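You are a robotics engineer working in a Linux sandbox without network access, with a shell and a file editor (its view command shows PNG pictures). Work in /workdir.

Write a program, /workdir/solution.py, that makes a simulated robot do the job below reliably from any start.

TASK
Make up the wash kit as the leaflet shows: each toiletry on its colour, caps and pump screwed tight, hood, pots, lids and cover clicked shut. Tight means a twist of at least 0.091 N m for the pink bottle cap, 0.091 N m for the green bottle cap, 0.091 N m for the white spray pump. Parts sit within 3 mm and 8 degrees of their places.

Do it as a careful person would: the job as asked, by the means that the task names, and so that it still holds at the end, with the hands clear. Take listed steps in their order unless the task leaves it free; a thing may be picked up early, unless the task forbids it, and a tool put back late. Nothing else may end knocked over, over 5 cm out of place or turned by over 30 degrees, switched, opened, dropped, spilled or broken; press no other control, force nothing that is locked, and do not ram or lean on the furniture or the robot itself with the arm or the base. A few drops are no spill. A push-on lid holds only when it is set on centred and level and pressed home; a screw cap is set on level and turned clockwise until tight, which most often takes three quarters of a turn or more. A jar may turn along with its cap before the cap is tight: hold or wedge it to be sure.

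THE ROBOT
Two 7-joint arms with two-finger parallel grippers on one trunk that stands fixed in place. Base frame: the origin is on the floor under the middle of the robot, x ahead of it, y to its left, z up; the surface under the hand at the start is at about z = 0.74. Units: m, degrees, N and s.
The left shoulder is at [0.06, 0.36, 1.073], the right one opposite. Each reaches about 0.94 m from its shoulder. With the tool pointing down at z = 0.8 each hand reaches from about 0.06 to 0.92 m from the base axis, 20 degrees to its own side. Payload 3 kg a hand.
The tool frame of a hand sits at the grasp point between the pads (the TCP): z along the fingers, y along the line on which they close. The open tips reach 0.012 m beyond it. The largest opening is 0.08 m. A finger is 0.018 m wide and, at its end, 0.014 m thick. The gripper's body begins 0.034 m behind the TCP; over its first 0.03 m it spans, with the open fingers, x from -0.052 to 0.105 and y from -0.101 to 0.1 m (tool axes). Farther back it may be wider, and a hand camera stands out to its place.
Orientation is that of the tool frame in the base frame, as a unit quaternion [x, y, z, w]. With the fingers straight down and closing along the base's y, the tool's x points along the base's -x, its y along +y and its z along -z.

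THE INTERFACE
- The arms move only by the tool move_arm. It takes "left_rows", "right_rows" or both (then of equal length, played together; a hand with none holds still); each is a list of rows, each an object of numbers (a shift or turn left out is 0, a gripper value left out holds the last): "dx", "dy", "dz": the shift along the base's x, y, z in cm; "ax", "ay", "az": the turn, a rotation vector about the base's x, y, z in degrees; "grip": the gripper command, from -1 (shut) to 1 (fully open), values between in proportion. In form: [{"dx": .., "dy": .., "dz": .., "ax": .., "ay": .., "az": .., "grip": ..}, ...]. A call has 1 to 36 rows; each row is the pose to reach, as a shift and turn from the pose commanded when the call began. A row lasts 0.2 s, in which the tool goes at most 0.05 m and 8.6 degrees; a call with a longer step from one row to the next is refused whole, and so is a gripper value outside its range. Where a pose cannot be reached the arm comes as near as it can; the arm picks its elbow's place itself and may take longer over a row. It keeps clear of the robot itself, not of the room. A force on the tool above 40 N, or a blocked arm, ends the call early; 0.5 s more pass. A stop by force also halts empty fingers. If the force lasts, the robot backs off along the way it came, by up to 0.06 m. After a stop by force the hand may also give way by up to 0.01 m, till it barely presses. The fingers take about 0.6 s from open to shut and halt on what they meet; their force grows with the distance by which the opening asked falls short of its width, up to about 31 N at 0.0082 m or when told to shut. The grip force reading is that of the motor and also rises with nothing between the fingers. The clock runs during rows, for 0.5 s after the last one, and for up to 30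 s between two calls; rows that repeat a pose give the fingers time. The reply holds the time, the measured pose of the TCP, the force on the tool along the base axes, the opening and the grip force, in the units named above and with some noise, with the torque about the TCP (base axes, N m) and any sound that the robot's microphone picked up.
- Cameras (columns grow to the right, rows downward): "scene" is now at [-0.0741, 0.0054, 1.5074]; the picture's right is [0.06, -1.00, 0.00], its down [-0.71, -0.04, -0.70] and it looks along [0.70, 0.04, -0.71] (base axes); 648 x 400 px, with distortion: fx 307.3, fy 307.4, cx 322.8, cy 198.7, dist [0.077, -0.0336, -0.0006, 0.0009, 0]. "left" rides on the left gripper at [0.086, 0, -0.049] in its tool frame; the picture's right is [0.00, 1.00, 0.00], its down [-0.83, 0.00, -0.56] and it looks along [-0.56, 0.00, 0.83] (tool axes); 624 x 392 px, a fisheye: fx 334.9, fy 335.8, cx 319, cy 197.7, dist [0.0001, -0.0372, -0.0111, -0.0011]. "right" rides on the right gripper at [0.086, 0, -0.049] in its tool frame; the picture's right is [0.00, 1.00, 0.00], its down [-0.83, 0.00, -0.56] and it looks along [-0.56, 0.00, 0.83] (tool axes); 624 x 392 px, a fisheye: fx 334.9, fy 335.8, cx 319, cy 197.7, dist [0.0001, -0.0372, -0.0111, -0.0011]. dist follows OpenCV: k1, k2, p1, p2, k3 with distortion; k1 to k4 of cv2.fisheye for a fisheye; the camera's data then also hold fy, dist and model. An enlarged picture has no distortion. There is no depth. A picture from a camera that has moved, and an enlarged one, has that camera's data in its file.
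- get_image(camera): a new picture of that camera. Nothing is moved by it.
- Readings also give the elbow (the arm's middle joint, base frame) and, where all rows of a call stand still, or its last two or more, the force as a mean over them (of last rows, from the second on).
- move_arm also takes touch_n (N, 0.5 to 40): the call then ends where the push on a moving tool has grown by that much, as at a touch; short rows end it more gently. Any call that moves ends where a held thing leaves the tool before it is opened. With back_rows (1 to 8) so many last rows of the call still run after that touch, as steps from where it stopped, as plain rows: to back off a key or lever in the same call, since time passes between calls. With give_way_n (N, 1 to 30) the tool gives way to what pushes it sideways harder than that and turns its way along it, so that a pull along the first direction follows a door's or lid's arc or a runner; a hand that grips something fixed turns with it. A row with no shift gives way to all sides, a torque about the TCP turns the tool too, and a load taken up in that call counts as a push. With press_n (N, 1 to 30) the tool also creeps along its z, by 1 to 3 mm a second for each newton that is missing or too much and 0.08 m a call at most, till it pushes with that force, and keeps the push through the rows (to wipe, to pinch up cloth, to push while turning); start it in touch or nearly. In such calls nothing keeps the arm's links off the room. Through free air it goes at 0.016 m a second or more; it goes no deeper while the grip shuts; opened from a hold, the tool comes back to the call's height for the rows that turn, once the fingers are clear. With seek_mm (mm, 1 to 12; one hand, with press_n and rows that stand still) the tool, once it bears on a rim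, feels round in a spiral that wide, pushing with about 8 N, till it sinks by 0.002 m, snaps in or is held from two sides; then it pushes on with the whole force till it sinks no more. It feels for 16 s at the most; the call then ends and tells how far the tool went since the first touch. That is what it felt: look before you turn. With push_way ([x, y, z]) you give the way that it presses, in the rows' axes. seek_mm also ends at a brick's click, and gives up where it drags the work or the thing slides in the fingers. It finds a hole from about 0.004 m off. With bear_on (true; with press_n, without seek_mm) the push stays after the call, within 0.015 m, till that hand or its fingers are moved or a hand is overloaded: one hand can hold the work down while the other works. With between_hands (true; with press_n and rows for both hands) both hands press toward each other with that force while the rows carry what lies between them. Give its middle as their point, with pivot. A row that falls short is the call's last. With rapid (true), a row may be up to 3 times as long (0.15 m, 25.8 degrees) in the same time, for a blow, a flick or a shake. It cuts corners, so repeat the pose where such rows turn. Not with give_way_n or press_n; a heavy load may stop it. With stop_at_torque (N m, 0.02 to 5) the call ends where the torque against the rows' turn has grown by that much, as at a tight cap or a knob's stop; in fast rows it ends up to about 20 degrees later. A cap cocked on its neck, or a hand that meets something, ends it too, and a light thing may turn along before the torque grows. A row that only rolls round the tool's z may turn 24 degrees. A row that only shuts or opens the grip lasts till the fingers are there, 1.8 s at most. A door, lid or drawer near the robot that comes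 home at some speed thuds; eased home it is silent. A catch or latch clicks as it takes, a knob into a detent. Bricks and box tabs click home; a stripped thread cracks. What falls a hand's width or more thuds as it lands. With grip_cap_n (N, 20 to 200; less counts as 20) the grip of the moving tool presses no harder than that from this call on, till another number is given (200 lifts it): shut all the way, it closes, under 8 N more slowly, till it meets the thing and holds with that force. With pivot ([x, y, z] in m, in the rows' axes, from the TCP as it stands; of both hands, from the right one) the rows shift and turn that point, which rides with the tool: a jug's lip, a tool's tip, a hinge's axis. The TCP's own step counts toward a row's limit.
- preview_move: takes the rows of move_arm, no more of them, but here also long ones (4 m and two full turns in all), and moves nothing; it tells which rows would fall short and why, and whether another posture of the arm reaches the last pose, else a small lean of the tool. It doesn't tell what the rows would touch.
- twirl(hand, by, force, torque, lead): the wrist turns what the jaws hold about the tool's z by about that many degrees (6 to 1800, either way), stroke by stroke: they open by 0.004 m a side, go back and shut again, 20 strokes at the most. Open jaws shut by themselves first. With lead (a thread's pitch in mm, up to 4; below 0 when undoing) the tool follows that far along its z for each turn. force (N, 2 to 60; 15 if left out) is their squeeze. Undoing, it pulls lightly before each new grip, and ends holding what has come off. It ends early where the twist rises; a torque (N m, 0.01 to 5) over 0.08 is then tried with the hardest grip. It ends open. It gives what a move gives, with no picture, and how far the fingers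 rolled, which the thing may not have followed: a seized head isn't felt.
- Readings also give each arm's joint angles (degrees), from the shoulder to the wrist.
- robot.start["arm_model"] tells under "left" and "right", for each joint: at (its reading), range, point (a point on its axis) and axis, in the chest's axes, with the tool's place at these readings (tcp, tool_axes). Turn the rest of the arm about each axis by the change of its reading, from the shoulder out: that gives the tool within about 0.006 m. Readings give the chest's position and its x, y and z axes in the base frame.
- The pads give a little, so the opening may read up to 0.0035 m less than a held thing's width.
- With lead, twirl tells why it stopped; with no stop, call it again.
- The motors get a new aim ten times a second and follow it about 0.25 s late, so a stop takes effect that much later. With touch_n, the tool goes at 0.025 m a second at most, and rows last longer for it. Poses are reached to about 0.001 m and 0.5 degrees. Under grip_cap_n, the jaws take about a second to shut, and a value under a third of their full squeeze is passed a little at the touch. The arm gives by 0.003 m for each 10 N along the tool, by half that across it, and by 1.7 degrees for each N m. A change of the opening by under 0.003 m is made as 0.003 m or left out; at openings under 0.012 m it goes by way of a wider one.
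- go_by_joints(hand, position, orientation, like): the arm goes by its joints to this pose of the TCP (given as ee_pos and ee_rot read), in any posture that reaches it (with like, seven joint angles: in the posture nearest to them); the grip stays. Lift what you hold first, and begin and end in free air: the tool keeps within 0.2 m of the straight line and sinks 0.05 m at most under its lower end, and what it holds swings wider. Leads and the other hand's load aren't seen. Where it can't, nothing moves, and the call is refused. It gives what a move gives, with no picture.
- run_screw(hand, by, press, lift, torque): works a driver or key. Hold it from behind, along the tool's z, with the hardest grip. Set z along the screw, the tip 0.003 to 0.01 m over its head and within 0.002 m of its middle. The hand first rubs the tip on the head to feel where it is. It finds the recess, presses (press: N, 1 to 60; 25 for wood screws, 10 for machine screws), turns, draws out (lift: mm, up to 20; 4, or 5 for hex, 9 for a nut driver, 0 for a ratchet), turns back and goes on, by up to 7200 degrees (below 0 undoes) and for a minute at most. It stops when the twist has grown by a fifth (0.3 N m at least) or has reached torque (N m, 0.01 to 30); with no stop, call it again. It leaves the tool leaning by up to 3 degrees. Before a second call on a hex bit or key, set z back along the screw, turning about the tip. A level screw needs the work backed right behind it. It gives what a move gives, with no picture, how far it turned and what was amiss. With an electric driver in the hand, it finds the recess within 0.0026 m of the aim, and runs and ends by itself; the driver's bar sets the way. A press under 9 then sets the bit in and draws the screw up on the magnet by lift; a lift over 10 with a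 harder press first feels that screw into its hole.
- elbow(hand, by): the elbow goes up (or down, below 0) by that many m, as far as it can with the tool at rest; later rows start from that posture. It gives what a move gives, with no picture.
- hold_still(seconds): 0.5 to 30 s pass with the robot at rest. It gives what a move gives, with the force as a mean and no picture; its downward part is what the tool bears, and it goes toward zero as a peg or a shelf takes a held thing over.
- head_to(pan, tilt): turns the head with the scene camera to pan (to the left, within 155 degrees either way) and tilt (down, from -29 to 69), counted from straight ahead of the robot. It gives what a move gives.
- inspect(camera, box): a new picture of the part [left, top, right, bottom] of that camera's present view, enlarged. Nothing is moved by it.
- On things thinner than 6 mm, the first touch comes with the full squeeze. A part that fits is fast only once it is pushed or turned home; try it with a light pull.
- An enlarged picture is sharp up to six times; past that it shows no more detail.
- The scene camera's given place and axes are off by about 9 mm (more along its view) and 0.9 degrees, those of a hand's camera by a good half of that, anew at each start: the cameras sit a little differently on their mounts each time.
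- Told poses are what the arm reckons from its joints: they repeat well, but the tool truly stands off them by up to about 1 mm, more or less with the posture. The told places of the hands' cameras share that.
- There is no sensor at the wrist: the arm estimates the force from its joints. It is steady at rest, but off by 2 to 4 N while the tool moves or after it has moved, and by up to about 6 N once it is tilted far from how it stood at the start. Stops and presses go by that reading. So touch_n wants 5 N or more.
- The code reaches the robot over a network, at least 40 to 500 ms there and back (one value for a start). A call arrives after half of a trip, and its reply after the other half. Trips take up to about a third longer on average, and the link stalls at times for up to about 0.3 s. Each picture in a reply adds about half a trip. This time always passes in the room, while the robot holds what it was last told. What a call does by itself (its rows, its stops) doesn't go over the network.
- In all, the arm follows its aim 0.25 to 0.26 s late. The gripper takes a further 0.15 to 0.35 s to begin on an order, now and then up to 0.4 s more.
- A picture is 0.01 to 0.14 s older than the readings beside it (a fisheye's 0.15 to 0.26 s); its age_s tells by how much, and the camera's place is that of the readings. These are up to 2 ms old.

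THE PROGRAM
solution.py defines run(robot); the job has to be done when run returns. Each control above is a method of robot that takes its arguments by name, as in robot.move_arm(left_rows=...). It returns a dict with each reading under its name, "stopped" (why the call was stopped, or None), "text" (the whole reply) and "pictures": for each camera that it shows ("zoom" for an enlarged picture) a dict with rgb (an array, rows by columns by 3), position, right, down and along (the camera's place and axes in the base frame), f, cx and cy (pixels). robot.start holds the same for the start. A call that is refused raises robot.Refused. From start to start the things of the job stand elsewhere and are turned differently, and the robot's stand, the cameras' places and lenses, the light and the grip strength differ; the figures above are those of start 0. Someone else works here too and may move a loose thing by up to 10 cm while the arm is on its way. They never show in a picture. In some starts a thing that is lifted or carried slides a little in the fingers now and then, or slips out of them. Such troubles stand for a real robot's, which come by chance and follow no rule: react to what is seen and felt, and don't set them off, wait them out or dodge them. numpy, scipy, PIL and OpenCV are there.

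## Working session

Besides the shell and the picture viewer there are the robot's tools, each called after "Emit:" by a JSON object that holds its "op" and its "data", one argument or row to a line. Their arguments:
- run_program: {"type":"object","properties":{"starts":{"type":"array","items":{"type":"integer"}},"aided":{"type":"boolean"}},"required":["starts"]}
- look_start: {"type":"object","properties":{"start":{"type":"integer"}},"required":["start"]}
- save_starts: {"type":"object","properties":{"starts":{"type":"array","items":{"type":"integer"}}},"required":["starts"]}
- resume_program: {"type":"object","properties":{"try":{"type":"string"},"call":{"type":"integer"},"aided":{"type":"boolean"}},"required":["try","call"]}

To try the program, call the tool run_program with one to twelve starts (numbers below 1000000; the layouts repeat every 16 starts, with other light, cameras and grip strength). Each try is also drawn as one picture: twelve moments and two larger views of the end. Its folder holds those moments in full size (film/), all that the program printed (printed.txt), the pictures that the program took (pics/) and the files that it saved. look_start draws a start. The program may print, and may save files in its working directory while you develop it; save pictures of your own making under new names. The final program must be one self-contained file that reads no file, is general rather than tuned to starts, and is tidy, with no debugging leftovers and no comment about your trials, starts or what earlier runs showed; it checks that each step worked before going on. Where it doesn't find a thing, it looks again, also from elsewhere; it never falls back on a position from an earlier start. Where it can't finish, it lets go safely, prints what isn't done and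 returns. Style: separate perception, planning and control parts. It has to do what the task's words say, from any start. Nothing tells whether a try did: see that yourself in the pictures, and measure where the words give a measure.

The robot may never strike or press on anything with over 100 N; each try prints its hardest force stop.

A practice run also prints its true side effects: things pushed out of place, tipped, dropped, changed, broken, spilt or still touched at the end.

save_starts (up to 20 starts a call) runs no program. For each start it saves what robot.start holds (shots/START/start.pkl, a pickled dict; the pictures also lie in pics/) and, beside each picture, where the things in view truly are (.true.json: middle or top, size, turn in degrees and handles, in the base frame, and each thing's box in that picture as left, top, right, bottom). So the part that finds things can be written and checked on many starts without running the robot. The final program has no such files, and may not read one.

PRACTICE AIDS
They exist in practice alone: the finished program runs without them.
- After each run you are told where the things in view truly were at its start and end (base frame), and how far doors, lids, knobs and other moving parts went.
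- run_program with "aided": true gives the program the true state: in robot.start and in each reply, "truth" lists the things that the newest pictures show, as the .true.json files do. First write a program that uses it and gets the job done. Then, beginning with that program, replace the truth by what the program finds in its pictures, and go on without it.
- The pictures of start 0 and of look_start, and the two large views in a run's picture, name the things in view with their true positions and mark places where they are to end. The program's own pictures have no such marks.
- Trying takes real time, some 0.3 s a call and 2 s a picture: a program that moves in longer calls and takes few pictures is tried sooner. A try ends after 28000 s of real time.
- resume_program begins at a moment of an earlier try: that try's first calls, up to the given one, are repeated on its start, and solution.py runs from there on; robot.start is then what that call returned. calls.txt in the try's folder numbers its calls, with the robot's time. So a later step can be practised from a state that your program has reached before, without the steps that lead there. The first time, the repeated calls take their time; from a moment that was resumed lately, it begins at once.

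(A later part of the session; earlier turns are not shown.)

```bash
cd /workdir; sed -n 1,345p src/4_control.py
```

```text
# ======================================================================================
# Control
# ======================================================================================

DEAD_BAND = np.array([0.65, 0.65, 0.65, 0.3, 0.3, 0.3])
GIVE, DRIFT = 0.62, 0.11  # mm for each newton of downward push: upward, and away from the shoulder


@dataclass
class Grasp:
    """What a hand holds. taken, pose: the thing in the tool's frame, at first and now; source: where it stood."""
    name: str
    hold: Hold
    source: np.ndarray
    width: float
    taken: np.ndarray
    pose: np.ndarray
    first_look: np.ndarray = None


class Arm:
    """One arm with its gripper and camera. centre: where along the tool's y the fingers truly meet."""

    def __init__(self, robot, side):
        self.robot, self.side = robot, side
        self.reach = Reach(1 if side == "left" else -1)
        self.grasp, self.clicked = None, False
        self.read(robot.start)
        self.camera = Camera(robot.start["pictures"][side], self.pose)
        self.aim, self.table, self.centres = self.pose, NOMINAL_TABLE, []

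    @property
    def centre(self):
        return float(np.median(self.centres or [0]))

    def read(self, reply):
        def value(name):
            return np.array(reply[f"{self.side}_{name}"], float)

        self.pose = make_pose(1000 * value("ee_pos"), Rotation.from_quat(value("ee_rot")).as_matrix())
        self.width, self.squeeze = 1000 * float(value("gripper_width")), float(value("gripper_force"))
        self.force, self.reply, self.stopped = value("wrist_force"), reply, reply["stopped"]
        self.clicked |= any(sound in reply["text"] for sound in ("click", "snap"))

    def reckon(self, aim):
        """Keeps track of the commanded pose, which the arm follows within a dead band."""
        gap = 0.9 * np.clip(np.r_[(aim - self.pose)[:3, 3], turn_between(self.pose, aim)], -DEAD_BAND, DEAD_BAND)
        self.aim = make_pose(self.pose[:3, 3] + gap[:3], twist(gap)[:3, :3] @ self.pose[:3, :3])

    def rows(self, poses):
        """Poses as shifts and turns from the commanded one. A turn counts on past half a circle."""
        rows, last = [], np.zeros(3)
        for pose in poses:
            turned = turn_between(self.aim, pose)
            last = turned * (1 - 360 / np.linalg.norm(turned)) if np.linalg.norm(turned - last) > 180 else turned
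            rows.append(dict(zip(("dx", "dy", "dz", "ax", "ay", "az"), map(float, (*(pose - self.aim)[:3, 3] / 10, *last)))))
        return rows

    def play(self, poses, opening=None, wait=0, **options):
        rows = self.rows(poses)
        if opening is not None:
            rows[wait]["grip"] = float(np.clip(opening / 40 - 1, -1, 1))
        self.read(self.robot.move_arm(**{f"{self.side}_rows": rows}, **options))
        self.reckon(poses[-1])
        if any("out of reach" in key for key in self.reply):
            raise Trouble(f"the {self.side} hand fell short")
        if self.grasp and opening is None and "left the tool" in str(self.stopped):
            raise Missing(self.grasp.name)

    def can_reach(self, *tools):
        """Asks the arm whether it can come down to poses, one after the other."""
        corners = [raised(tool, lift) for tool in tools for lift in (80, 0, 80)]
        poses = [pose for start, end in zip([self.aim] + corners, corners)
                 for pose in self.reach.between(start, end, np.linspace(0, 1, 2 + int(self.reach.sweep(start, end)[1] / 60))[1:])]
        reply = self.robot.preview_move(**{f"{self.side}_rows": self.rows(poses)})
        return not any("fall short" in key for key in reply)

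    def move(self, *corners, speed=200.0, opening=None):
        """Goes through poses in eased lines, in free air; a list of poses is a curve. The fingers move from the first pose on."""
        poses, wait, start = [], None, self.aim
        for corner in corners:
            line = [start] + (corner if isinstance(corner, list) else [corner])
            poses, start = poses + self.reach.paced(line, speed), line[-1]
            wait = len(poses) if wait is None else wait
        poses.append(start)
        for first in range(0, len(poses), 36):
            self.play(poses[first:first + 36], opening if first <= wait < first + 36 else None, wait - first)
            if self.stopped:
                raise Trouble(f"the {self.side} hand was stopped: {self.stopped}")

    def settle(self, pose, within=0.35, aside=3.0):
        """Comes up to a pose afresh until the dead band leaves the tool close to it."""
        for attempt in range(5):
            if offset(self.pose, pose) < within:
                break
            self.play([upright(*aside * turn("z", 45 + 90 * attempt)[:2, 0], 3) @ pose, pose, pose])

    def feel(self, *corners, speed=12.0, force=6.0):
        """Goes slowly through poses, or until it touches. Tells whether it touched."""
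        poses = []
        for start, end in zip((self.aim,) + corners, corners):
            count = int(np.clip(np.ceil(distance(start, end) / speed * 5), 2, 36 // len(corners)))
            poses += self.reach.between(start, end, np.linspace(0, 1, count + 1)[1:])
        self.play(poses, touch_n=force)
        return bool(self.stopped)

    def grip(self, opening):
        self.play([self.aim], opening)

    def bear(self, poses, force, **options):
        """Goes through poses, whatever their height, while it pushes down."""
        inward = -DRIFT * force * turn("z", self.reach.bearing(self.pose[:3, 3]))[:2, 0]
        poses = [upright(*inward, self.aim[2, 3] - pose[2, 3]) @ pose for pose in poses]
        self.play(poses, press_n=force, push_way=[0, 0, -1], **options)
        if not self.stopped:
            self.aim = raised(poses[-1], self.pose[2, 3] - GIVE * self.force[2] - poses[-1][2, 3])

    def ease(self, pose):
        """Takes the push off again."""
        self.bear([pose] * 6, 4)
        self.play([raised(pose, self.pose[2, 3] - pose[2, 3])])

    def look(self, points):
        """An enlarged picture that holds the points."""
        reply = self.robot.inspect(camera=self.side, box=self.camera.box_round(self.pose, points))
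        return View(reply["pictures"]["zoom"], self.camera)

    def in_view(self):
        """Points on what the hand itself brings into its camera's view."""
        held = [apply(self.grasp.pose, SHAPES[self.grasp.name].points)] if self.grasp else []
        return apply(self.pose, np.vstack([finger_points(self.width)] + held))


class Crew:
    """The two arms, which take turns over the table."""

    def __init__(self, robot, world):
        self.arms = self.left, self.right = Arm(robot, "left"), Arm(robot, "right")
        self.world, self.busy = world, self.left

    def obstacles(self, arm, *without):
        return Obstacles(self.world.cloud(*without), arm.table)

    def use(self, arm):
        """Makes way for an arm by parking the other."""
        if self.busy is not arm:
            self.park(self.busy)
        self.busy = arm
        return arm

    def arm_for(self, y):
        return self.use(self.left if y > 0 else self.right)

    def park(self, arm):
        self.fly(arm, make_pose((470, 420 * arm.reach.sign, 1000), DOWN))

    def travel(self, arm, goal, opening=None):
        if arm.grasp:
            load = apply(arm.grasp.pose, SHAPES[arm.grasp.name].points)
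            arm.move(*plan_carry(arm.reach, self.obstacles(arm, arm.grasp.name), arm.aim, goal, arm.width, load), speed=120)
        else:
            arm.move(*plan_way(arm.reach, self.obstacles(arm), arm.aim, goal, max(arm.width, opening or 0)), opening=opening)

    def fly(self, arm, goal):
        """Moves to a high pose, above all that may stand on the table."""
        height = max(arm.aim[2, 3], goal[2, 3])
        arm.move(raised(arm.aim, height - arm.aim[2, 3]), raised(goal, height - goal[2, 3]), goal)


SEARCH_ORDER = ("cover", "pink bottle", "green bottle", "blue bottle", "rack", "stand", "tube", "orange pot", "purple pot",
                "pot lid", "soap holder", "soap lid", "soap", "pink cap", "green cap", "hood")
OVERVIEWS = ((950, 280, 0, 38), (810, 290, 0, 30), (640, 370, 0, 25), (620, 130, 0, 25), (730, 0, -20, 34))  # x, y, heading, slant
FURTHER_VIEWS = ((760, 110, -70, 25), (590, 130, 70, 20), (600, 420, -70, 20), (780, 400, 50, 28))
CALIBRATION = ((70, 40, 260, 0), (20, 48, 290, 0), (0, 34, 340, 130), (0, 34, 340, -130),  # swing, slant, span, aside
               (-40, 25, 240, 0), (-85, 42, 270, 0), (-130, 25, 250, 0), (-175, 10, 260, 0))
SURE = 0.55
GRIPPED, SLIDING, STILL = (1, 1, 0.25, 0.1, 0.5, 0.3), (0.15, 0.3, 4, 0.2, 2, 0.5), (0.02,) * 6


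def surroundings(points, margin):
    """The corners of an upright prism that holds the points with a margin."""
    low, high = points.min(axis=0), points.max(axis=0)
    around = np.vstack([points[:, :2] + margin * way for way in BEARINGS.T[::15]])
    around = cv2.convexHull(around.astype(np.float32))[:, 0]
    return np.vstack([np.c_[around, np.full(len(around), z)] for z in (low[2], high[2] + margin / 2)])


class Lookout:
    """Takes the hands' cameras to where they see things, and keeps the world up to date."""

    def __init__(self, crew):
        self.crew, self.world = crew, crew.world

    def overview(self, arm, x, y, heading, slant, half_width=150):
        patch = rectangle(arm.table + 20, 150, half_width, (x, y))
        self.crew.fly(arm, plan_look(arm.reach, Obstacles(np.zeros((0, 3)), arm.table + 115), patch, heading, slant, 380))
        return arm.look(patch)

    def calibration_views(self, arm, case):
        high = Obstacles(np.zeros((0, 3)), arm.table + 115)
        corners, views = apply(case, CASE.corners), []
        for swing, slant, span, aside in CALIBRATION:
            heading = arm.reach.bearing(case[:3, 3]) + swing * arm.reach.sign
            self.crew.fly(arm, plan_look(arm.reach, high, corners + aside * attitude(heading)[:, 1], heading, slant, span))
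            views.append(arm.look(surroundings(corners, 18)))
        return views

    def calibrate(self, arm, views, slack):
        for first in (True, False):
            sightings = [(view, detect_case(view, arm.table, 15 if first else 1)) for view in views]
            sightings = [(view, s) for view, s in sightings if s and s.support > 0.75]
            if len(sightings) < 4:
                raise Trouble("the case is not seen well enough")
            case, error = calibrate(arm.camera, sightings, arm.table, slack)
            arm.table = case[2, 3]
        note("calibrated", arm.side, len(sightings), case, error, arm.camera.mount_error[:3, 3], arm.camera.focus)
        self.world.put("case", case)

    def on_table(self, views, name, level):
        """The ways in which views may show a part standing on the table: (sighting, poses, bases)."""
        shape, clutter, taken = SHAPES[name], self.world.cloud("cover", name), self.world.footprints(name).values()
        places = [pose for pose in candidates(views, shape, level) if all(floor_gap(footprint(shape, pose), other) > -3 for other in taken)]
        return [(s, {name: righted(s.pose)}, {name: None}) for s in (confirm(views, shape, pose, clutter) for pose in places[:6])]

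    def on_board(self, views, board, level, name):
        """The ways in which views may show a board with the parts that are still on it, and with the one named."""
        known = self.world.poses.get(board)
        slots = {part: slot for part, slot in BOARDS[board].items() if self.world.bases.get(part, board) == board or part == name}
        clutter, options = self.world.cloud("cover", board, *slots), []
        for pose in board_candidates(views, slots, level, [] if known is None else [yaw_of(known)]):
            if known is None or abs(wrap(yaw_of(pose) - yaw_of(known))) < 90 and offset(pose, known) < 130:
                sightings = {part: confirm(views, SHAPES[part], pose @ slot, clutter) for part, slot in slots.items()}
                supports = [sighting.support for sighting in sightings.values()]
                options.append((Sighting(pose, (np.mean(supports) + min(supports)) / 2),
                                {board: pose, **{part: righted(s.pose) for part, s in sightings.items()}}, dict.fromkeys(slots, board)))
        return options

    def after_fall(self, views, name, level):
        """The ways in which views may show a part that has fallen, maybe onto its own seat."""
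        world, shape, options = self.world, SHAPES[name], []
        guesses = [raised(world.seat(name), FITTINGS[name].rest), world.poses[name]]
        for sighting in detect_fallen(views, shape, level, world.cloud("cover", name), guesses):
            pose, base = world.place_of(name, sighting.pose, level)
            if base == FITTINGS[name].base or not world.is_taken(apply(pose, shape.middle), name):
                options.append((sighting, {name: pose}, {name: base}))
        return options

    def adopt(self, options, name, least=0.6):
        """Notes the best of the ways in which a thing may show, if it is borne out, and gives its sighting."""
        options = [option for option in options if option[0].support > least]
        for option in sorted(options, key=lambda option: -option[0].merit)[:4]:
            note("    option", option[0].support, option[0].merit, option[0].pose, tilt_of(option[0].pose), option[2].get(name))
        if options:
            sighting, poses, bases = max(options, key=lambda option: option[0].merit)
            note("  identified", name, poses.get(name), sighting.support, bases.get(name), name=name, pose=poses.get(name) @ upright(z=SHAPES[name].height / 2))
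            self.world.poses |= poses
            self.world.bases |= bases
            return sighting

    def identify(self, views, name, level):
        """Looks in views for a board, or for a part: first where such a part stands, then wherever it may have fallen."""
        board = next((board for board in BOARDS if name in (board, *BOARDS[board])), None)
        options = self.on_board(views, board, level, name) if board else []
        if name in FITTINGS and SHAPES[name] is not PUMP:
            options += self.on_table(views, name, level)
        if name in FITTINGS and name in self.world.poses and len(views) > 1:
            options += self.after_fall(views, name, level)
        return self.adopt(options, name)

    def examine(self, arm, name):
        """Looks closely from three sides how a part lies, and gives its sighting if it is there."""
        views = [self.view_of(arm, [name], swing) for swing in (-55, 0, 55)]
        for view in views:
            note("  examine", name, view=view)
        on_board = self.world.bases[name] in BOARDS and confirm(views, SHAPES[name], self.world.poses[name], self.world.cloud("cover", name))
        if on_board and on_board.support > 0.8:
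            return on_board
        return self.adopt(self.after_fall(views, name, arm.table), name, SURE)

    def identify_case(self, view, level):
        sighting = detect_case(view, level, filled=[colour for colour, name in IN_CELLS.items() if self.world.is_packed(name)])
        if sighting and sighting.support > 0.5:
            self.world.put("case", sighting.pose)
            return True

    def survey(self):
        """Finds all things, and calibrates each camera on the case and on a touch of the table."""
        wide, close = {}, {}
        for arm in self.crew.arms[::-1]:
            sign = self.crew.use(arm).reach.sign
            wide[arm] = [self.overview(arm, x, y * sign, heading * sign, slant) for x, y, heading, slant in OVERVIEWS]
            case = detect_case(wide[arm][-1], arm.table, 15)
            close[arm] = self.calibration_views(arm, case.pose)
            self.calibrate(arm, wide[arm] + close[arm], 3)
        views, level = sum(wide.values(), []), np.mean([arm.table for arm in self.crew.arms])
        self.world.scenery = leaflet_points(views, level)
        for name in [name for name in SEARCH_ORDER if not self.identify(views, name, level)]:
            self.search(name)
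        for arm in self.crew.arms:
            self.touch_table(self.crew.use(arm))
            self.calibrate(arm, wide[arm] + close[arm], 0)

    def touch_table(self, arm):
        spots = free_spots(arm.reach, SOAP, upright(640, 100 * arm.reach.sign, arm.table), self.world.footprints().values())
        for spot in spots[:40:4]:
            for tool in plan_push(arm.reach, self.crew.obstacles(arm), spot[:3, 3] + (0, 0, 5), 0)[:1]:
                self.crew.travel(arm, tool, 0)
                if arm.feel(raised(tool, -11), speed=8):
                    corner = apply(arm.pose, [(x, 0, TIP) for x in (-FINGER_HALF, FINGER_HALF)])
                    note("touched", arm.side, corner[:, 2].min(), arm.table, spot)
                    arm.table = corner[:, 2].min()
                return

    def search(self, name):
        """Looks for a thing round where it was last seen, then all over the table from several sides."""
        last = self.world.poses.get(name)
        spots = [] if last is None else [(*last[:2, 3], heading, 22) for heading in (0, 70, -70)]
        for sign in (1, -1) if last is None or last[1, 3] > 0 else (-1, 1):
            spots += [(x, y * sign, heading * sign, slant) for x, y, heading, slant in FURTHER_VIEWS + OVERVIEWS]
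        views = []
        for x, y, heading, slant in spots:
            arm = self.crew.arm_for(y or 1)
            views = [view for view in views[-2:] if view.camera is arm.camera] + [self.overview(arm, x, y, heading, slant)]
            note("  search", name, view=views[-1])
            if self.identify_case(views[-1], arm.table) if name == "case" else self.identify(views, name, arm.table):
                if last is None or name not in FITTINGS or self.examine(self.crew.arm_for(self.world.poses[name][1, 3]), name):
                    return
        raise Trouble(f"the {name} is nowhere to be seen")

    def look_over(self, arm, start, end):
        """Makes sure that no loose part near a way has been moved, and finds any that has."""
        view = self.overview(arm, *(start + end)[:2, 3] / 2, 0, 12, offset(start, end) / 2 + 110)
        hand = arm.in_view()
        note("  look over", view=view)
        for name in self.world.loose():
            shape, pose, clutter = SHAPES[name], self.world.poses[name], np.vstack([self.world.cloud("cover", name), hand])
            if showing([view], shape, pose, clutter, 0.9):
                note("    still", name, confirm([view], shape, pose, clutter).support)
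                if confirm([view], shape, pose, clutter).support < 0.5:
                    note("  MOVED", name)
                    self.search(name)

    def view_of(self, arm, names, swing=0.0, slant=CAMERA_SLANT):
        """A close view of things, in which the first is hidden least."""
        corners = [apply(self.world.poses[name], SHAPES[name].corners) for name in names]
```

```bash
cd /workdir; sed -n 346,660p src/4_control.py
```

```text
        whole = np.vstack(corners)
        span = max(150, 1.1 * np.linalg.norm(np.ptp(whole, axis=0)))
        in_case = names[0] == "case" or self.world.is_packed(names[0])
        heading = swing + (yaw_of(self.world.poses["case"]) + 90 if in_case else arm.reach.bearing(whole.mean(axis=0)))
        screens = self.crew.obstacles(arm, "case", *self.world.stack(names[0]))
        self.crew.travel(arm, plan_look(arm.reach, self.crew.obstacles(arm), whole, heading, slant, span, screens, corners[0]))
        return arm.look(surroundings(whole, 14))

    def sight(self, arm, view, name, shift=10.0, span=5.0):
        """Fits a thing near its known pose, and notes the pose if the picture bears it out."""
        shape, guess = SHAPES[name], self.world.standing(name, arm.table)
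        hidden_by = [self.world.cloud("cover", *[name] * (name != "case"), *[arm.grasp.name] if arm.grasp else []), arm.in_view()]
        sighting = fit_shape([view], shape, guess, standing(shape, shift), span, np.vstack(hidden_by))
        if offset(sighting.pose, guess) > span / 2:
            sighting = fit_shape([view], shape, righted(sighting.pose, shape.middle[2]), standing(shape, shift), span, np.vstack(hidden_by))
        note("  saw", name, sighting.pose, sighting.support, "moved", (sighting.pose - guess)[:3, 3], wrap(yaw_of(sighting.pose) - yaw_of(guess)),
             view=view, sighting=sighting, name=name, pose=sighting.pose)
        if sighting.support > SURE:
            self.world.put(name, righted(sighting.pose, shape.middle[2]))
        return sighting

    def measure(self, arm, *names):
        """Finds the exact poses of things that stand together, from close by."""
        if self.world.has_fallen(names[0]):
            if not self.examine(arm, names[0]):
                raise Missing(names[0])
            return self.view_of(arm, names)
        for swing in (0, 60, -60):
            view = self.view_of(arm, names, swing)
            lost = [name for name in names[::-1] if self.sight(arm, view, name).support <= SURE]
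            if not lost:
                return view
        raise Missing(lost[0])

    def lie_of(self, arm, name):
        """How a lid lies that has been let go above its seat."""
        for swing in (0, 60, -60):
            view = self.view_of(arm, [name], swing, 15)
            clutter = np.vstack([self.world.cloud("cover", *self.world.stack(name)), arm.in_view()])
            sighting = Sighting(raised(self.world.seat(name), 5), 0)
            for span in (7, 3):
                sighting = fit_shape([view], SHAPES[name], sighting.pose, (5, 5, 5, 3, 3, 8), span, clutter)
            note("  lies", name, sighting.support, inverse(self.world.seat(name)) @ sighting.pose, tilt_of(sighting.pose), view=view, sighting=sighting)
            if sighting.support > SURE:
                return sighting.pose
        raise Missing(name)

    def read_label(self, arm, name, view):
        """Finds which way a bottle faces, from more sides if need be."""
        for swing in (-100, 100, 180, None):
            pose = self.world.poses[name]
            yaw = label_yaw(view, pose, np.vstack([self.world.cloud(*self.world.stack(name)), arm.in_view()]))
            note("  label", name, yaw, name=name, pose=None if yaw is None else upright(*pose[:3, 3], yaw))
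            if yaw is not None:
                return self.world.put(name, upright(*pose[:3, 3], yaw))
            if swing is not None:
                view = self.view_of(arm, [name], swing)

    def glance(self, arm, name, about=None):
        """Makes sure, from where the hand is, that a thing has not been moved."""
        if self.world.has_fallen(name):
            return
        points = apply(self.world.poses[name], SHAPES[name].corners) if about is None else rectangle(about[2], 45, 45, about)
        sighting = self.sight(arm, arm.look(surroundings(points, 10)), name, 0.7, 3)
        if sighting.edges and sighting.support < (0.3 if arm.grasp else SURE):
            raise Missing(name)

    def watch_hold(self, arm):
        """Looks at what the hand holds: how it sits when it has just been taken, and later whether it has slid."""
        grasp, shape = arm.grasp, SHAPES[arm.grasp.name]
        view = arm.look(surroundings(apply(arm.pose @ grasp.taken, shape.corners), 10))
        tool = view.told @ inverse(arm.camera.told_mount)
        fingers, pads = apply(tool, finger_points(max(arm.width, 12))), upright(*apply(tool, (0, 0, TIP / 2)), heading_of(tool))
        if grasp.first_look is None:
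            clutter = np.vstack([fingers, self.world.cloud(grasp.name, "cover")])
            sighting = fit_shape([view], shape, tool @ grasp.taken, GRIPPED, 3, clutter, pads)
            note("  in hand", grasp.name, sighting.support, *change_in_hand(shape, grasp.taken, inverse(tool) @ sighting.pose), view=view, sighting=sighting)
            if sighting.support > SURE:
                grasp.taken = grasp.pose = inverse(tool) @ sighting.pose
                arm.centres.append(apply(grasp.taken, shape.middle)[1])
            grasp.first_look = inverse(tool) @ fit_shape([view], shape, tool @ grasp.taken, SLIDING, 2, fingers, pads).pose
            note(arm=arm, held=grasp.name, first=True)
            return
        still, slid = (fit_shape([view], shape, tool @ grasp.first_look, sigma, span, fingers, pads) for sigma, span in ((STILL, 0.5), (SLIDING, 7)))
        shift, tip = change_in_hand(shape, grasp.first_look, inverse(tool) @ slid.pose)
        note(arm=arm, held=grasp.name)
        note("  carried", grasp.name, still.support, slid.support, shift, tip, view=view, sighting=slid)
        if slid.support > max(0.45, still.support + 0.15) and np.linalg.norm(shift) > 1.5 and shape not in DIVIDERS:
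            note("  SLID")
            grasp.pose = inverse(tool) @ slid.pose @ inverse(grasp.first_look) @ grasp.taken


def change_in_hand(shape, before, after):
    """How far the middle of a thing has shifted, and how it has turned."""
    return apply(after, shape.middle) - apply(before, shape.middle), turn_between(before, after)


STROKE, SCREW_TWIST, THREAD, TURN_PER_MM, ASKEW = 240, 0.2, 5.5, 130, 3.0
PUSHES = (8, 14, 19, 23, 27, 30)
NUDGES = ((0, 0), (0, 0), (1.2, 0), (-1.2, 0), (0, 1.2), (0, -1.2))


class Handler:
    """Takes, carries, fits and fastens things."""

    def __init__(self, crew, lookout):
        self.crew, self.lookout, self.world = crew, lookout, crew.world

    def transfers(self, arm, name, goal, holds, symmetry, along=(), most=1):
        obstacles = self.crew.obstacles(arm, *self.world.stack(name), *along)
        return plan_transfers(arm.reach, obstacles, self.world.poses[name], goal, symmetry, holds, most)

    def agreed(self, arm, name, goal, holds, symmetry, along):
        """The best transfer that the arm itself agrees to, if there is one."""
        for cost, way in self.transfers(arm, name, goal, holds, symmetry, along, 6):
            take, put = (pose @ upright(yaw=spin) @ way.grasp for pose, spin in zip((self.world.poses[name], goal), way.spins))
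            if arm.can_reach(take, put):
                note("  plan", name, arm.side, cost, "take", angles_of(take), "put", angles_of(put), "at", way.grasp[:3, 3], "drop", way.hold.drop)
                return way

    def choose(self, arm, name, goal, holds, symmetry, along=()):
        """A transfer; where there is none, it finds the fewest loose parts that are in the way."""
        def without(parts):
            return self.agreed(arm, name, goal, holds, symmetry, [*along, *parts])

        way = without([])
        if way:
            return way
        ends = self.world.poses[name], goal
        gaps = {part: min(offset(self.world.poses[part], end) for end in ends) for part in self.world.loose() if part != name}
        parts = sorted((part for part in gaps if gaps[part] < 260), key=gaps.get)
        if not without(parts):
            raise Blocked(name)
        for part in parts[::-1]:
            if without([other for other in parts if other != part]):
                parts.remove(part)
        raise Blocked(name, parts, [end[:2, 3] @ BEARINGS + HAND_ROOM for end in ends])

    def take(self, arm, name, way, mark=None):
        """Closes the fingers on a thing, and notes how it sits in them. mark: what shows where it is, if not itself."""
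        def source():
            return self.world.poses[name] @ upright(yaw=way.spins[0])

        hold, grasp = way.hold, way.grasp @ upright(y=-arm.centre)
        self.crew.travel(arm, raised(source() @ grasp, 25), hold.width + hold.play)
        self.lookout.glance(arm, mark or name)
        tool = source() @ grasp
        arm.move(raised(tool, 12), speed=100)
        if arm.feel(tool, speed=25, force=8) and arm.feel(tool, force=8):
            note("  met", (arm.pose - tool)[:3, 3], arm=arm)
            raise Trouble(f"the fingers met something beside the {name}")
        error = apply(inverse(tool), arm.pose[:3, 3])
        arm.grip(hold.width - hold.squeeze)
        note("  took", name, "error", error, arm.squeeze, arm=arm)
        if not hold.width - 3.5 < arm.width < hold.width + 2.5 or arm.squeeze < 4:
            arm.grip(hold.width + hold.play)
            raise Trouble(f"the fingers did not close on the {name}")
        in_hand = upright(-error[0], 0, -error[2]) @ inverse(grasp)
        arm.grasp = Grasp(name, hold, source(), arm.width, in_hand, in_hand)

    def let_go(self, arm):
        hold, arm.grasp = arm.grasp.hold, None
        arm.grip(max(hold.width + hold.release, arm.width + 4))

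    def turn_over(self, arm, name, spots, entry=0.0, rest=0.0):
        """Takes a fallen part, and lets it go at one of some spots, a quarter turn nearer to upright. Gives its pose there."""
        source = self.world.poses[name]
        for way, goal in plan_righting(arm.reach, self.crew.obstacles(arm, name), SHAPES[name], source, spots):
            if arm.can_reach(source @ way.grasp, goal @ way.grasp):
                note("  righting", name, "take", angles_of(source @ way.grasp), "put", angles_of(goal @ way.grasp), "tilts", tilt_of(source), tilt_of(goal), way.grasp[:3, 3], goal)
                self.take(arm, name, way)
                self.carry(arm, goal, entry)
                self.lower(arm, goal, entry, rest + 2)
                self.let_go(arm)
                return goal

    def drag(self, arm, name, goal, holds, along=()):
        """Slides a thing over the table."""
        self.take(arm, name, self.choose(arm, name, goal, holds, 360, along))
        tool = goal @ inverse(arm.grasp.pose)
        arm.move(raised(tool, arm.aim[2, 3] - tool[2, 3]), speed=50)
        self.let_go(arm)

    def shift(self, arm, name, step, spin):
        """Lifts a packed stack by one of its parts, just off the floor, and sets it down moved and turned by so much."""
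        def goal():
            return upright(*step) @ self.world.poses[name] @ upright(yaw=spin)

        holds = [replace(hold, turns=hold.turns if SHAPES[name].period else ANY_TURN) for hold in HOLDS[SHAPES[name]]]
        self.take(arm, name, self.choose(arm, name, goal(), holds, 360))
        tool = goal() @ inverse(arm.grasp.pose)
        arm.move(raised(arm.aim, 2), raised(tool, 2), speed=60)
        arm.settle(raised(tool, 2), 0.45, 0)
        arm.feel(raised(tool, -0.5))
        note("  shifted", (arm.pose - tool)[:3, 3], arm=arm)
        self.world.put(name, goal())
        self.let_go(arm)

    def carry(self, arm, goal, entry):
        """Brings what has just been taken over a pose."""
        self.lookout.watch_hold(arm)
        self.crew.travel(arm, raised(goal, entry + 20) @ inverse(arm.grasp.pose))
        self.lookout.watch_hold(arm)

    def lower(self, arm, goal, entry, rest=0.0, drop=0.0):
        """Lowers what is held to a pose. Where it lands on an edge, it tries again a little to each side."""
        arm.clicked = False
        for nudge in NUDGES:
            aimed = upright(*nudge) @ goal
            tool = aimed @ inverse(arm.grasp.pose)
            path = [pose @ inverse(arm.grasp.pose) for pose in way_in(SHAPES[arm.grasp.name], aimed, entry)]
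            arm.move(path[0], speed=80)
            arm.settle(path[0])
            note("  over", (arm.pose - path[0])[:3, 3], turn_between(path[0], arm.pose))
            arm.feel(*path[1:], raised(tool, drop or -3))
            note("  lowered", (arm.pose - tool)[:3, 3], turn_between(tool, arm.pose), arm=arm)
            if arm.pose[2, 3] - tool[2, 3] > max(rest, drop) + 1.5:
                arm.feel(raised(tool, drop)) if drop else arm.bear([tool] * 6, 9)
                note("  urged", (arm.pose - tool)[:3, 3], arm=arm)
            if arm.pose[2, 3] - tool[2, 3] < max(rest, drop) + 2:
                return tool
            arm.move(raised(arm.pose, 4), speed=40)
        raise Trouble(f"the {arm.grasp.name} does not go in")

    def push(self, arm, tool, forces):
        """Pushes down ever harder, until something clicks."""
        for force in forces:
            if not arm.clicked:
                arm.bear([tool] * 6, force)
                note("  pressed", force, (arm.pose - tool)[:3, 3], arm=arm)
        arm.ease(tool)

    def rub(self, arm, start, end, radius):
        """Draws a lid that lies askew along under a light push, and then round in a spiral, so that it drops into place."""
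        arm.bear([start] * 2 + arm.reach.between(start, end, np.linspace(0, 1, 8)), 5)
        if arm.pose[2, 3] - end[2, 3] > 1:
            circles = [radius * min(1, 3 * s, 6 - 6 * s) * turn("z", 900 * s)[:2, 0] for s in np.linspace(0, 1, 34)]
            arm.bear([upright(*shift) @ end for shift in circles] + [end] * 2, 5)
        note("  rubbed", (arm.pose - end)[:3, 3], arm=arm)

    def press_home(self, arm, name, lying, opening, forces):
        """Presses on the top of a part with the fingertips. Tells whether it clicked."""
        seat, top, arm.clicked = self.world.seat(name), upright(z=SHAPES[name].height), False
        askew = wrap(yaw_of(lying) - yaw_of(seat), SHAPES[name].period) if SHAPES[name].period else 0
        start = upright(*(lying @ top)[:3, 3], yaw_of(seat) + askew)
        for tool in plan_push(arm.reach, self.crew.obstacles(arm, *self.world.stack(name)), (seat @ top)[:3, 3], opening):
            if arm.can_reach(tool):
                note("  push", angles_of(tool))
                home = tool @ upright(y=-arm.centre)
                tool = start @ inverse(seat @ top) @ home
                self.crew.travel(arm, raised(tool, 18), opening)
                arm.feel(raised(tool, home[2, 3] - tool[2, 3] - 2))
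                note("  touched", (arm.pose - home)[:3, 3], arm=arm)
                for radius in (0, 2.5, 4):
                    if radius:
                        self.rub(arm, tool, home, radius)
                        tool = home
                    if arm.pose[2, 3] - home[2, 3] < ASKEW:
                        self.push(arm, tool, forces)
                    if arm.clicked or arm.pose[2, 3] - home[2, 3] < (0.5 if forces is PUSHES else 1.5):
                        return arm.clicked
                arm.ease(tool)
                raise Trouble(f"the {name} does not go home")
        raise Trouble(f"there is no way to press the {name}")

    def screw(self, arm, goal, turned=0.0):
        """Turns what is held clockwise under a push that keeps the bottle still, until the twist rises twice running."""
        height = inverse(arm.grasp.taken)[2, 3]
        axis = apply(arm.grasp.taken, (0, 0, height))

        def tool(heading):
            return make_pose(goal[:3, 3] + (0, 0, height), attitude(heading)) @ upright(*-axis)

        middle = arm.reach.bearing(goal[:3, 3]) - 45 * arm.reach.sign
        heading, stops = arm.reach.unwound(arm.pose)[0], 0
        straight = arm.grasp.pose is arm.grasp.taken
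        while stops < (2 if turned > 620 else 4) and turned < 1200:
            if heading < middle - STROKE / 2 + 30 or not straight:
                arm.ease(tool(heading) if straight else arm.pose)
                arm.grip(arm.grasp.hold.width + 9)
                level = raised(tool(heading), max(0, THREAD - turned / TURN_PER_MM))
                arm.move(level)
                heading, straight = middle + STROKE / 2, True
                arm.move(raised(tool(heading), level[2, 3] - tool(heading)[2, 3]))
                arm.grip(0)
            push = 20 if turned < 900 else 30
            arm.bear([tool(heading)] * 4, push)
            arm.bear([tool(h) for h in np.arange(heading - 7, middle - STROKE / 2, -7)], push, stop_at_torque=SCREW_TWIST)
            advance = heading - arm.reach.unwound(arm.pose)[0]
            stops = bool(arm.stopped) * (1 + stops * (advance < 25))
            heading, turned = heading - advance, turned + advance
            note("  turned", turned, stops, (arm.pose - tool(heading))[:3, 3], arm=arm)
        above = arm.pose[2, 3] - tool(heading)[2, 3]
        arm.ease(tool(heading))
        if above > 2.5:
            raise Trouble(f"the {arm.grasp.name} does not screw down")

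    def put_back(self, arm):
        """Returns what the hand holds to where it was taken from, unless it is in the kit already."""
        if self.world.is_packed(arm.grasp.name):
            arm.ease(arm.pose)
            return self.let_go(arm)
        tool = arm.grasp.source @ inverse(arm.grasp.pose)
        if offset(arm.pose, tool) > 8:
            over = raised(tool, 70 if SHAPES[arm.grasp.name] is PUMP else 22)
            self.crew.travel(arm, over)
            arm.settle(over)
        arm.feel(raised(tool, -2), speed=20)
        self.let_go(arm)
```

```bash
cd /workdir; cat src/5_job.py; cat dev/devrun.py; cat dev/drops.py
```

```text
# ======================================================================================
# The job
# ======================================================================================

class Job:
    def __init__(self, robot):
        self.world = World()
        self.crew = Crew(robot, self.world)
        self.lookout = Lookout(self.crew)
        self.handler = Handler(self.crew, self.lookout)
        self.rack_home, self.fastened, self.done, self.amiss, self.shifting = None, set(), [], {}, set()

    def persist(self, action, *arguments, attempts=5):
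        """Does something; after trouble it frees the hand, finds what has gone astray, and tries again."""
        for tries_left in range(attempts)[::-1]:
            try:
                return action(*arguments)
            except Trouble as trouble:
                note("TROUBLE", trouble, arm=self.crew.busy)
                if not tries_left:
                    raise
                self.recover(trouble)

    def recover(self, trouble):
        world, arm, name = self.world, self.crew.busy, getattr(trouble, "name", None)
        if arm.grasp and isinstance(trouble, Missing) and name == arm.grasp.name:
            fallen = raised(arm.pose @ arm.grasp.pose, arm.table - (arm.pose @ arm.grasp.pose)[2, 3])
            self.handler.let_go(arm)
            if world.is_packed(name):
                return
            world.poses[name] = fallen
        elif arm.grasp:
            self.handler.put_back(arm)
        if isinstance(trouble, Missing):
            self.lookout.search("case" if name in self.done else name)
        elif isinstance(trouble, Blocked):
            if name in set(world.loose()) - self.shifting and ("cover" in trouble.parts or not trouble.parts):
                return self.clear_away(name, [])
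            for part in trouble.parts:
                self.clear_away(part, trouble.room)

    def clear_away(self, name, keep_free):
        """Sets a part aside, unless that is what has led here."""
        if name not in self.shifting:
            self.shifting.add(name)
            try:
                self.persist(self.set_aside, name, keep_free, attempts=3)
            finally:
                self.shifting.remove(name)

    def set_aside(self, name, keep_free):
        """Moves a loose part to a free spot in easy reach."""
        world, shape = self.world, SHAPES[name]
        self.stand_up(name)
        self.lookout.look_over(self.crew.arm_for(world.poses[name][1, 3]), world.poses[name], world.poses[name])
        arm = self.crew.arm_for(world.poses[name][1, 3])
        self.lookout.measure(arm, name)
        spots = free_spots(arm.reach, shape, world.standing(name, arm.table), [*world.footprints(name).values(), *keep_free])[:60:6]
        if not spots:
            raise Trouble(f"there is no free spot for the {name}")
        goal = next((spot for spot in spots if self.handler.transfers(arm, name, spot, table_holds(shape), shape.symmetry)), spots[0])
        way = self.handler.choose(arm, name, goal, table_holds(shape), shape.symmetry)
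        note("set aside", name, world.poses[name], goal)
        self.handler.take(arm, name, way)
        goal = goal @ upright(yaw=way.spins[1])
        self.handler.carry(arm, goal, 0)
        self.handler.lower(arm, goal, 0)
        self.handler.let_go(arm)
        world.poses[name], world.bases[name] = goal, None

    def stand_up(self, name):
        """Sets a part that has fallen over on its foot again. The pump cannot stand, so it goes into its bottle."""
        world, shape = self.world, SHAPES[name]
        for _ in range(5):
            if not world.has_fallen(name) or tilt_of(world.poses[name]) < 12:
                return
            for arm in sorted(self.crew.arms, key=lambda arm: -arm.reach.sign * world.poses[name][1, 3]):
                self.crew.use(arm)
                if shape is PUMP:
                    self.lookout.measure(arm, FITTINGS[name].base)
                    goal = self.handler.turn_over(arm, name, [world.seat(name)], FITTINGS[name].entry, FITTINGS[name].rest)
                else:
                    spots = free_spots(arm.reach, shape, world.standing(name, arm.table), world.footprints(name).values())
                    goal = self.handler.turn_over(arm, name, spots[:80:20])
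                if goal is not None:
                    break
            else:
                raise Trouble(f"there is no way to pick up the {name}")
            world.poses[name] = goal
            if not self.lookout.examine(arm, name):
                raise Missing(name)
        raise Trouble(f"the {name} does not stay upright")

    def arrange(self):
        """Brings the case, and the long divider on its rack, within easy reach."""
        world, left = self.world, self.crew.left
        self.rack_home = world.poses["rack"]
        drawn = rack_goal(left.reach, self.rack_home, Obstacles(world.scenery, left.table))
        prints = world.footprints("case")
        loose = {name: prints[name] for name in world.loose() if name != "cover"}
        fixed = [prints["cover"], prints["stand"], prints["rack"]]
        goal = case_goal([arm.reach for arm in self.crew.arms], world.poses["case"], fixed, loose.values(), footprint(RACK, drawn))
        sweeps = [footprint(CASE, world.poses["case"], goal), footprint(RACK, self.rack_home, drawn)]
        note("arrange: case", world.poses["case"], "->", goal, "rack pull", offset(drawn, self.rack_home))
        for name, print_ in loose.items():
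            if min(floor_gap(print_, sweep) for sweep in sweeps) < 8:
                self.clear_away(name, sweeps)
        if goal is not world.poses["case"]:
            self.persist(self.move_case, goal)
        self.persist(self.move_rack, drawn)

    def move_case(self, goal):
        arm = self.crew.use(self.crew.left)
        self.lookout.measure(arm, "case")
        self.handler.drag(arm, "case", goal, WALL_HOLDS)
        self.world.put("case", goal)

    def move_rack(self, goal):
        """Draws the rack along by the divider that is nearest."""
        world = self.world
        if offset(goal, world.poses["rack"]) > 1:
            arm = self.crew.use(self.crew.left)
            nearest = min(world.riders("rack"), key=lambda name: apply(inverse(goal), world.poses[name][:3, 3])[1])
            self.lookout.measure(arm, nearest)
            end = goal @ inverse(world.poses["rack"]) @ world.poses[nearest]
            self.handler.drag(arm, nearest, end, RACK_HOLDS, world.riders("rack"))
            world.put("rack", goal)

    def pick_arm(self, name):
        """The arm that takes a part to its seat most easily."""
        def effort(arm):
            ways = self.handler.transfers(arm, name, self.world.aim(name), HOLDS[SHAPES[name]], SHAPES[name].symmetry)
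            return ways[0][0] + (arm is not self.crew.busy) if ways else 1000 - arm.reach.sign * self.world.poses[name][1, 3]

        return self.crew.use(min(self.crew.arms, key=effort))

    def mount(self, name):
        """Takes a part to its seat and fastens it there."""
        world, handler, fitting, shape = self.world, self.handler, FITTINGS[name], SHAPES[name]
        self.lookout.look_over(self.pick_arm(name), world.poses[name], world.seat(name))
        arm, mark = self.pick_arm(name), fitting.mark or fitting.base
        self.lookout.measure(arm, mark)
        view = self.lookout.measure(arm, name)
        if "bottle" in name:
            self.lookout.read_label(arm, name, view)
        way = handler.choose(arm, name, world.aim(name), HOLDS[shape], shape.symmetry)
        handler.take(arm, name, way)
        handler.carry(arm, world.aim(name) @ upright(yaw=way.spins[1]), fitting.entry)
        self.lookout.glance(arm, mark, world.seat(name)[:3, 3] if mark == "case" else None)
        goal = world.aim(name) @ upright(yaw=way.spins[1])
        try:
            tool = handler.lower(arm, goal, fitting.entry, fitting.rest, way.hold.drop)
        except Trouble as trouble:
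            if not way.hold.drop or not isinstance(trouble, Missing) and not fitting.fastening:
                raise
        world.poses[name], world.bases[name] = world.seat(name), fitting.base
        if fitting.fastening == "screw":
            handler.screw(arm, goal)
        elif fitting.fastening and not way.hold.drop:
            handler.push(arm, tool, PUSHES if fitting.fastening == "click" else PUSHES[:1])
        handler.let_go(arm)
        if arm.clicked or fitting.fastening not in ("click", "press"):
            self.fastened.add(name)

    def screw_down(self, name):
        """Screws tight a part that has been let go on its bottle."""
        world, arm, fitting = self.world, self.crew.use(self.crew.right), FITTINGS[name]
        self.lookout.measure(arm, fitting.base)
        sighting = self.lookout.examine(arm, name)
        if not (sighting and world.is_packed(name)):
            raise Missing(name)
        above = np.clip(sighting.pose[2, 3] - world.seat(name)[2, 3], 0, THREAD)
        world.poses[name] = raised(world.seat(name), above)
        self.handler.take(arm, name, self.handler.choose(arm, name, world.seat(name), HOLDS[SHAPES[name]], 0), fitting.base)
        world.poses[name] = world.seat(name)
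        self.handler.screw(arm, world.seat(name), (THREAD - above) * TURN_PER_MM)
        self.handler.let_go(arm)

    def press_down(self, name):
        """Presses home a part that has been let go on its seat."""
        arm, fitting = self.crew.busy, FITTINGS[name]
        clicks = fitting.fastening in ("click", "press")
        self.lookout.measure(arm, fitting.mark or name)
        lying = self.lookout.lie_of(arm, name) if fitting.mark else self.world.seat(name)
        clicked = self.handler.press_home(arm, name, lying, 22 * (name == "purple pot"), PUSHES if clicks else PUSHES[:1])
        self.amiss[name] = clicks and not clicked

    def true_up(self, name):
        """Looks whether a part is on its place, and moves it there with its stack if it is not."""
        world, arm, handle = self.world, self.crew.busy, FITTINGS[name].handle
        foot = world.foot(name)
        for tries_left in range(3)[::-1]:
            view = self.lookout.measure(arm, name, "case")
            if "bottle" in foot and handle:
                self.lookout.read_label(arm, foot, view)
            pose, symmetry = world.poses[foot], SHAPES[foot].symmetry
            wanted = world.seat(foot) @ (ROOM_FOR_SOAP_LID if name == "purple pot" else np.eye(4))
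            askew = wrap(yaw_of(pose) - yaw_of(wanted), symmetry) if symmetry else 0.0
            note("  CHECK", name, (inverse(wanted) @ pose)[:2, 3], askew)
            self.amiss[foot] = name != "purple pot" and (offset(pose, wanted) > 3 or abs(askew) > 8)
            if not (handle and tries_left) or offset(pose, wanted) < (0.8 if name == "purple pot" else 1.3) and abs(askew) < 3.5:
                break
            self.handler.shift(arm, handle, (wanted - pose)[:2, 3], -askew)

    def pack(self, name):
        self.stand_up(name)
        if not self.world.is_packed(name):
            self.mount(name)
        if FITTINGS[name].rest and name not in self.fastened:
            self.screw_down(name) if FITTINGS[name].fastening == "screw" else self.press_down(name)
            self.fastened.add(name)
        self.true_up(name)
        self.done.append(name)

    def steps(self):
        """The leaflet's order. The rack goes back once the long divider is off it; all is looked over before the cover goes on."""
        packing = [(self.persist, self.pack, name) for name in FITTINGS]
        review = [(self.persist, self.true_up, name) for name in ("pink cap", "green cap", "hood", "tube")]
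        rack_back = (lambda: self.persist(self.move_rack, self.rack_home),)
        return [(self.lookout.survey,), (self.arrange,), *packing[:2], rack_back, *packing[2:-1], *review, packing[-1]]

    def withdraw(self):
        """Frees the hand that worked last, and takes it clear."""
        arm = self.crew.busy
        if arm.grasp:
            self.handler.put_back(arm)
        arm.move(raised(arm.aim, 60), speed=100)
        self.crew.park(arm)


def run(robot):
    job = Job(robot)
    for steps in (job.steps(), [(job.withdraw,)]):
        try:
            for step, *arguments in steps:
                step(*arguments)
        except (Trouble, robot.Refused) as trouble:
            print(f"Stopped: {trouble}.")
    left = [name for name in FITTINGS if name not in job.done or job.amiss.get(name)]
    print(f"Not done: {', '.join(left)}." if left else "The wash kit is made up.")

# ---- development only
import pickle, time, traceback, os, io
np.set_printoptions(precision=2, suppress=True, linewidth=220)
TRUE = {"case": "grey wash case", "long divider": "long divider", "first short divider": "short divider", "second short divider": "short divider",
        "pink bottle": "pink travel bottle", "green bottle": "green travel bottle", "blue bottle": "blue spray bottle", "first nozzle": "white bottle nozzle",
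        "second nozzle": "white bottle nozzle", "pump": "white spray pump", "pink cap": "pink bottle cap", "green cap": "green bottle cap", "hood": "blue spray hood",
        "orange pot": "orange cream pot", "soap holder": "yellow soap holder", "tube": "small black tube", "soap": "small soap cake", "purple pot": "purple cream pot"}
class Counting:
    def __init__(self, robot, n): self.r, self.n, self.start, self.Refused, self.truth, self.t, self.all = robot, n, robot.start, robot.Refused, [], 0, {}
    def __getattr__(self, name):
        f = getattr(self.r, name)
        def call(**kw):
            self.n += 1
            r = f(**kw)
            self.t = r.get('time_s', self.t)
            if r.get('truth'):
                self.truth = r['truth']
                for t in self.truth:
                    if t['name'] in ('short divider', 'white bottle nozzle'): continue
                    c = 1000 * np.array(t['centre']); old = self.all.get(t['name'])
                    if old is not None and np.linalg.norm(c - old) > 6: log('      true move %s %s -> %s tilt %s yaw %s' % (t['name'], fmt(old), fmt(c), t.get('tilt'), t.get('yaw')))
                    self.all[t['name']] = c
            for l in r['text'].split('\n'):
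                if l.startswith('heard'): log('      #%d %s' % (self.n, l))
            if r.get('stopped') and 'as much as was asked' not in r['stopped'] and 'torque grew' not in r['stopped']: log('      stopped #%d %s' % (self.n, r['stopped'][:150]))
            if name == 'preview_move' and any('fall short' in k for k in r): log('      preview #%d %s' % (self.n, ' '.join(r['text'].split())[:420]))
            return r
        return call
ROBOT = None; LOG = None
def log(line):
    global LOG
    if ROBOT is None: return print(line)
    LOG = LOG or open('log.txt', 'w'); LOG.write(line + '\n'); LOG.flush()
def fmt(v):
    if isinstance(v, np.ndarray) and v.shape == (4, 4): return '(%.1f %.1f %.1f y%.1f)' % (*v[:3, 3], yaw_of(v))
    if isinstance(v, (float, np.floating)): return '%.2f' % v
    if isinstance(v, np.ndarray): return '[' + ' '.join('%.1f' % x for x in v.ravel()) + ']'
    return str(v)
def note(*a, arm=None, view=None, sighting=None, name=None, pose=None, held=None, first=False):
    if held:
        ts = [t for t in ROBOT.truth if t['name'] == TRUE.get(held)] if ROBOT else []
        if ts:
            t = min(ts, key=lambda t: np.linalg.norm(1000 * np.array(t['centre']) - arm.pose[:3, 3]))
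            c = apply(inverse(arm.pose), 1000 * np.array(t['centre']))
            if first: arm.grasp.true0 = c
            elif hasattr(arm.grasp, 'true0') and (np.linalg.norm(c - arm.grasp.true0) > 2.2 or t.get('tilt', 0) > 2): log('      TRUE SLIDE %s %s tilt %s' % (held, fmt(c - arm.grasp.true0), t.get('tilt')))
        return
    line = '#%d ' % (ROBOT.n if ROBOT else 0) + ' '.join(fmt(v) for v in a)
    if arm:
        if 'took' in line or 'pressed 8' in line: line += ' j%s m%s' % (np.rint(arm.reply[arm.side + '_joint angles'][4:]).astype(int), np.rint(arm.reach.posture(arm.pose)).astype(int))
        line += ' | w%.1f f%s %s' % (arm.width, fmt(arm.force), 'touch' if 'as much as was asked' in str(arm.stopped) else 'twist' if 'torque grew' in str(arm.stopped) else '')
    if pose is not None and ROBOT:
        ts = [t for t in ROBOT.truth if t['name'] == TRUE.get(name)]
        if ts:
            t = min(ts, key=lambda t: np.linalg.norm(1000 * np.array(t['centre'][:2]) - pose[:2, 3]))
            line += ' ERR %s %s' % (fmt(pose[:2, 3] - 1000 * np.array(t['centre'][:2])), '%.0f' % wrap(yaw_of(pose) - t['yaw'], SHAPES[name].symmetry) if SHAPES[name].symmetry else '')
    log(line)
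    if view is not None and ROBOT:
        im = view.picture['rgb'].copy()
        if sighting is not None and sighting.edges is not None:
            e = sighting.edges; m = abs(e.misfit(view, sighting.pose)) < max(.4, 1.6 / view.scale(sighting.pose[:3, 3]))
            for q, ok, s in zip(view.project(apply(sighting.pose, e.points)), m, e.strength):
                cv2.circle(im, tuple(np.rint(q).astype(int)), 2, (0, 255, 255) if ok and s > .5 else (255, 0, 0), -1)
        cv2.putText(im, '#%d' % ROBOT.n, (5, 25), 0, .8, (255, 0, 255), 2)
        cv2.imwrite('fit%04d%s.jpg' % (ROBOT.n, 'c' if name == 'case' else ''), im[..., ::-1])
class Saver(pickle.Pickler):
    def persistent_id(self, o):
        if isinstance(o, Counting): return ('robot',)
        if isinstance(o, type) and globals().get(o.__name__) is o and o.__module__ == Job.__module__: return ('class', o.__name__)
        if isinstance(o, np.ndarray) and o.ndim == 3 and o.dtype == np.uint8: return ('picture', o.shape)
class Loader(pickle.Unpickler):
    def persistent_load(self, p):
        return ROBOT if p[0] == 'robot' else globals()[p[1]] if p[0] == 'class' else np.zeros(p[1], np.uint8)
def save(job, k):
    with open('ck%02d.pkl' % k, 'wb') as f: Saver(f).dump((job, k, ROBOT.n))
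def run(robot):
    global ROBOT
    ROBOT = Counting(robot, 0)
    if RESUME: job, first, ROBOT.n = Loader(open(RESUME, 'rb')).load()
    else: job, first = Job(ROBOT), 0
    job.__dict__.setdefault('amiss', {})
    for k, (step, *arguments) in enumerate(job.steps()):
        if first <= k <= LAST:
            t = time.process_time()
            try: step(*arguments)
            except Exception:
                log(traceback.format_exc()); print('FAILED step', k, arguments[-1:], traceback.format_exc().strip().split('\n')[-1][:150]); break
            save(job, k + 1); log('== step %d done; resume ck%02d at call %d; t %.0f cpu %.0f' % (k, k + 1, ROBOT.n, ROBOT.t, time.process_time() - t))
    if 'EXTRA' in globals(): EXTRA(job)
    elif LAST > 30:
        try: job.withdraw(); print("amiss", [n for n in job.amiss if job.amiss[n]], "left", [n for n in FITTINGS if n not in job.done])
        except Exception: log(traceback.format_exc())
def angles_of(tool):
    return Rotation.from_matrix(tool[:3, :3] @ DOWN).as_euler("ZYX", degrees=True) * (1, -1, 1)
def EXTRA(job):
    world, crew, look, h = job.world, job.crew, job.lookout, job.handler
    rng = np.random.default_rng(int(abs(world.poses['tube'][0, 3]) * 100))
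    records = []
    for name in FITTINGS:
        if name == 'cover': break
        fitting, shape = FITTINGS[name], SHAPES[name]
        try:
            arm = job.pick_arm(name)
            look.measure(arm, name)
            way = h.choose(arm, name, world.aim(name), HOLDS[shape], shape.symmetry)
            h.take(arm, name, way)
            goal = raised(world.aim(name) @ upright(yaw=way.spins[1]), fitting.entry + 20) @ inverse(arm.grasp.pose)
            corners = plan_way(arm.reach, crew.obstacles(arm, name), arm.aim, goal, arm.width, (shape.box, arm.grasp.pose))
            poses = []
            for start, end in zip([arm.aim] + corners, corners):
                length, angle = arm.reach.sweep(start, end)
                if length + angle > 0.05:
                    count = int(np.ceil(max(length / 200 * 5, angle / 7.5) + 1.05))
                    pace = np.minimum(np.minimum(np.arange(1, count + 1), np.arange(count, 0, -1)), 2.0)
                    poses += arm.reach.between(start, end, np.cumsum(pace) / pace.sum())
            k = int(rng.integers(2, min(len(poses), 34) - 1))
            held = poses[k] @ arm.grasp.pose
            width = arm.grasp.hold.width; arm.grasp = None
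            arm.play(poses[:k + 3], width + 8, k)
            log('DROP %s row %d/%d at %s over case %.0f' % (name, k, len(poses), fmt(held), floor_gap(footprint(shape, held), footprint(CASE, world.poses['case']))))
            place = (arm.pose @ inverse(way.grasp))[:3, 3]
            views, truth = [], None
            for heading in (0, 60 * arm.reach.sign * -1):
                views.append(look.overview(arm, *place[:2], heading, 22))
                note('  view', view=views[-1])
                ts = [t for t in ROBOT.truth if t['name'] == TRUE.get(name)]
                if ts: truth = min(ts, key=lambda t: np.linalg.norm(1000 * np.array(t['centre'][:2]) - place[:2]))
            log('LANDED %s %s' % (name, truth and (fmt(1000 * np.array(truth['centre'])), truth.get('tilt'), truth.get('yaw'), 'off %.0f' % np.linalg.norm(1000 * np.array(truth['centre'][:2]) - held[:2, 3]))))
            records.append(dict(name=name, held=held, side=arm.side, call=ROBOT.n, truth=truth, all=dict(ROBOT.all), poses=dict(world.poses), bases=dict(world.bases)))
            if truth: world.scenery = np.vstack([world.scenery, 1000 * np.array(truth['centre']) + (shape.points - shape.middle) * (1, 1, 0.3)])
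        except Exception:
            log('SKIP %s %s' % (name, traceback.format_exc().strip().split('\n')[-1][:150]))
            if crew.busy.grasp: h.let_go(crew.busy)
        world.poses[name], world.bases[name] = world.seat(name), fitting.base
        pickle.dump(records, open('drops.pkl', 'wb'))
```

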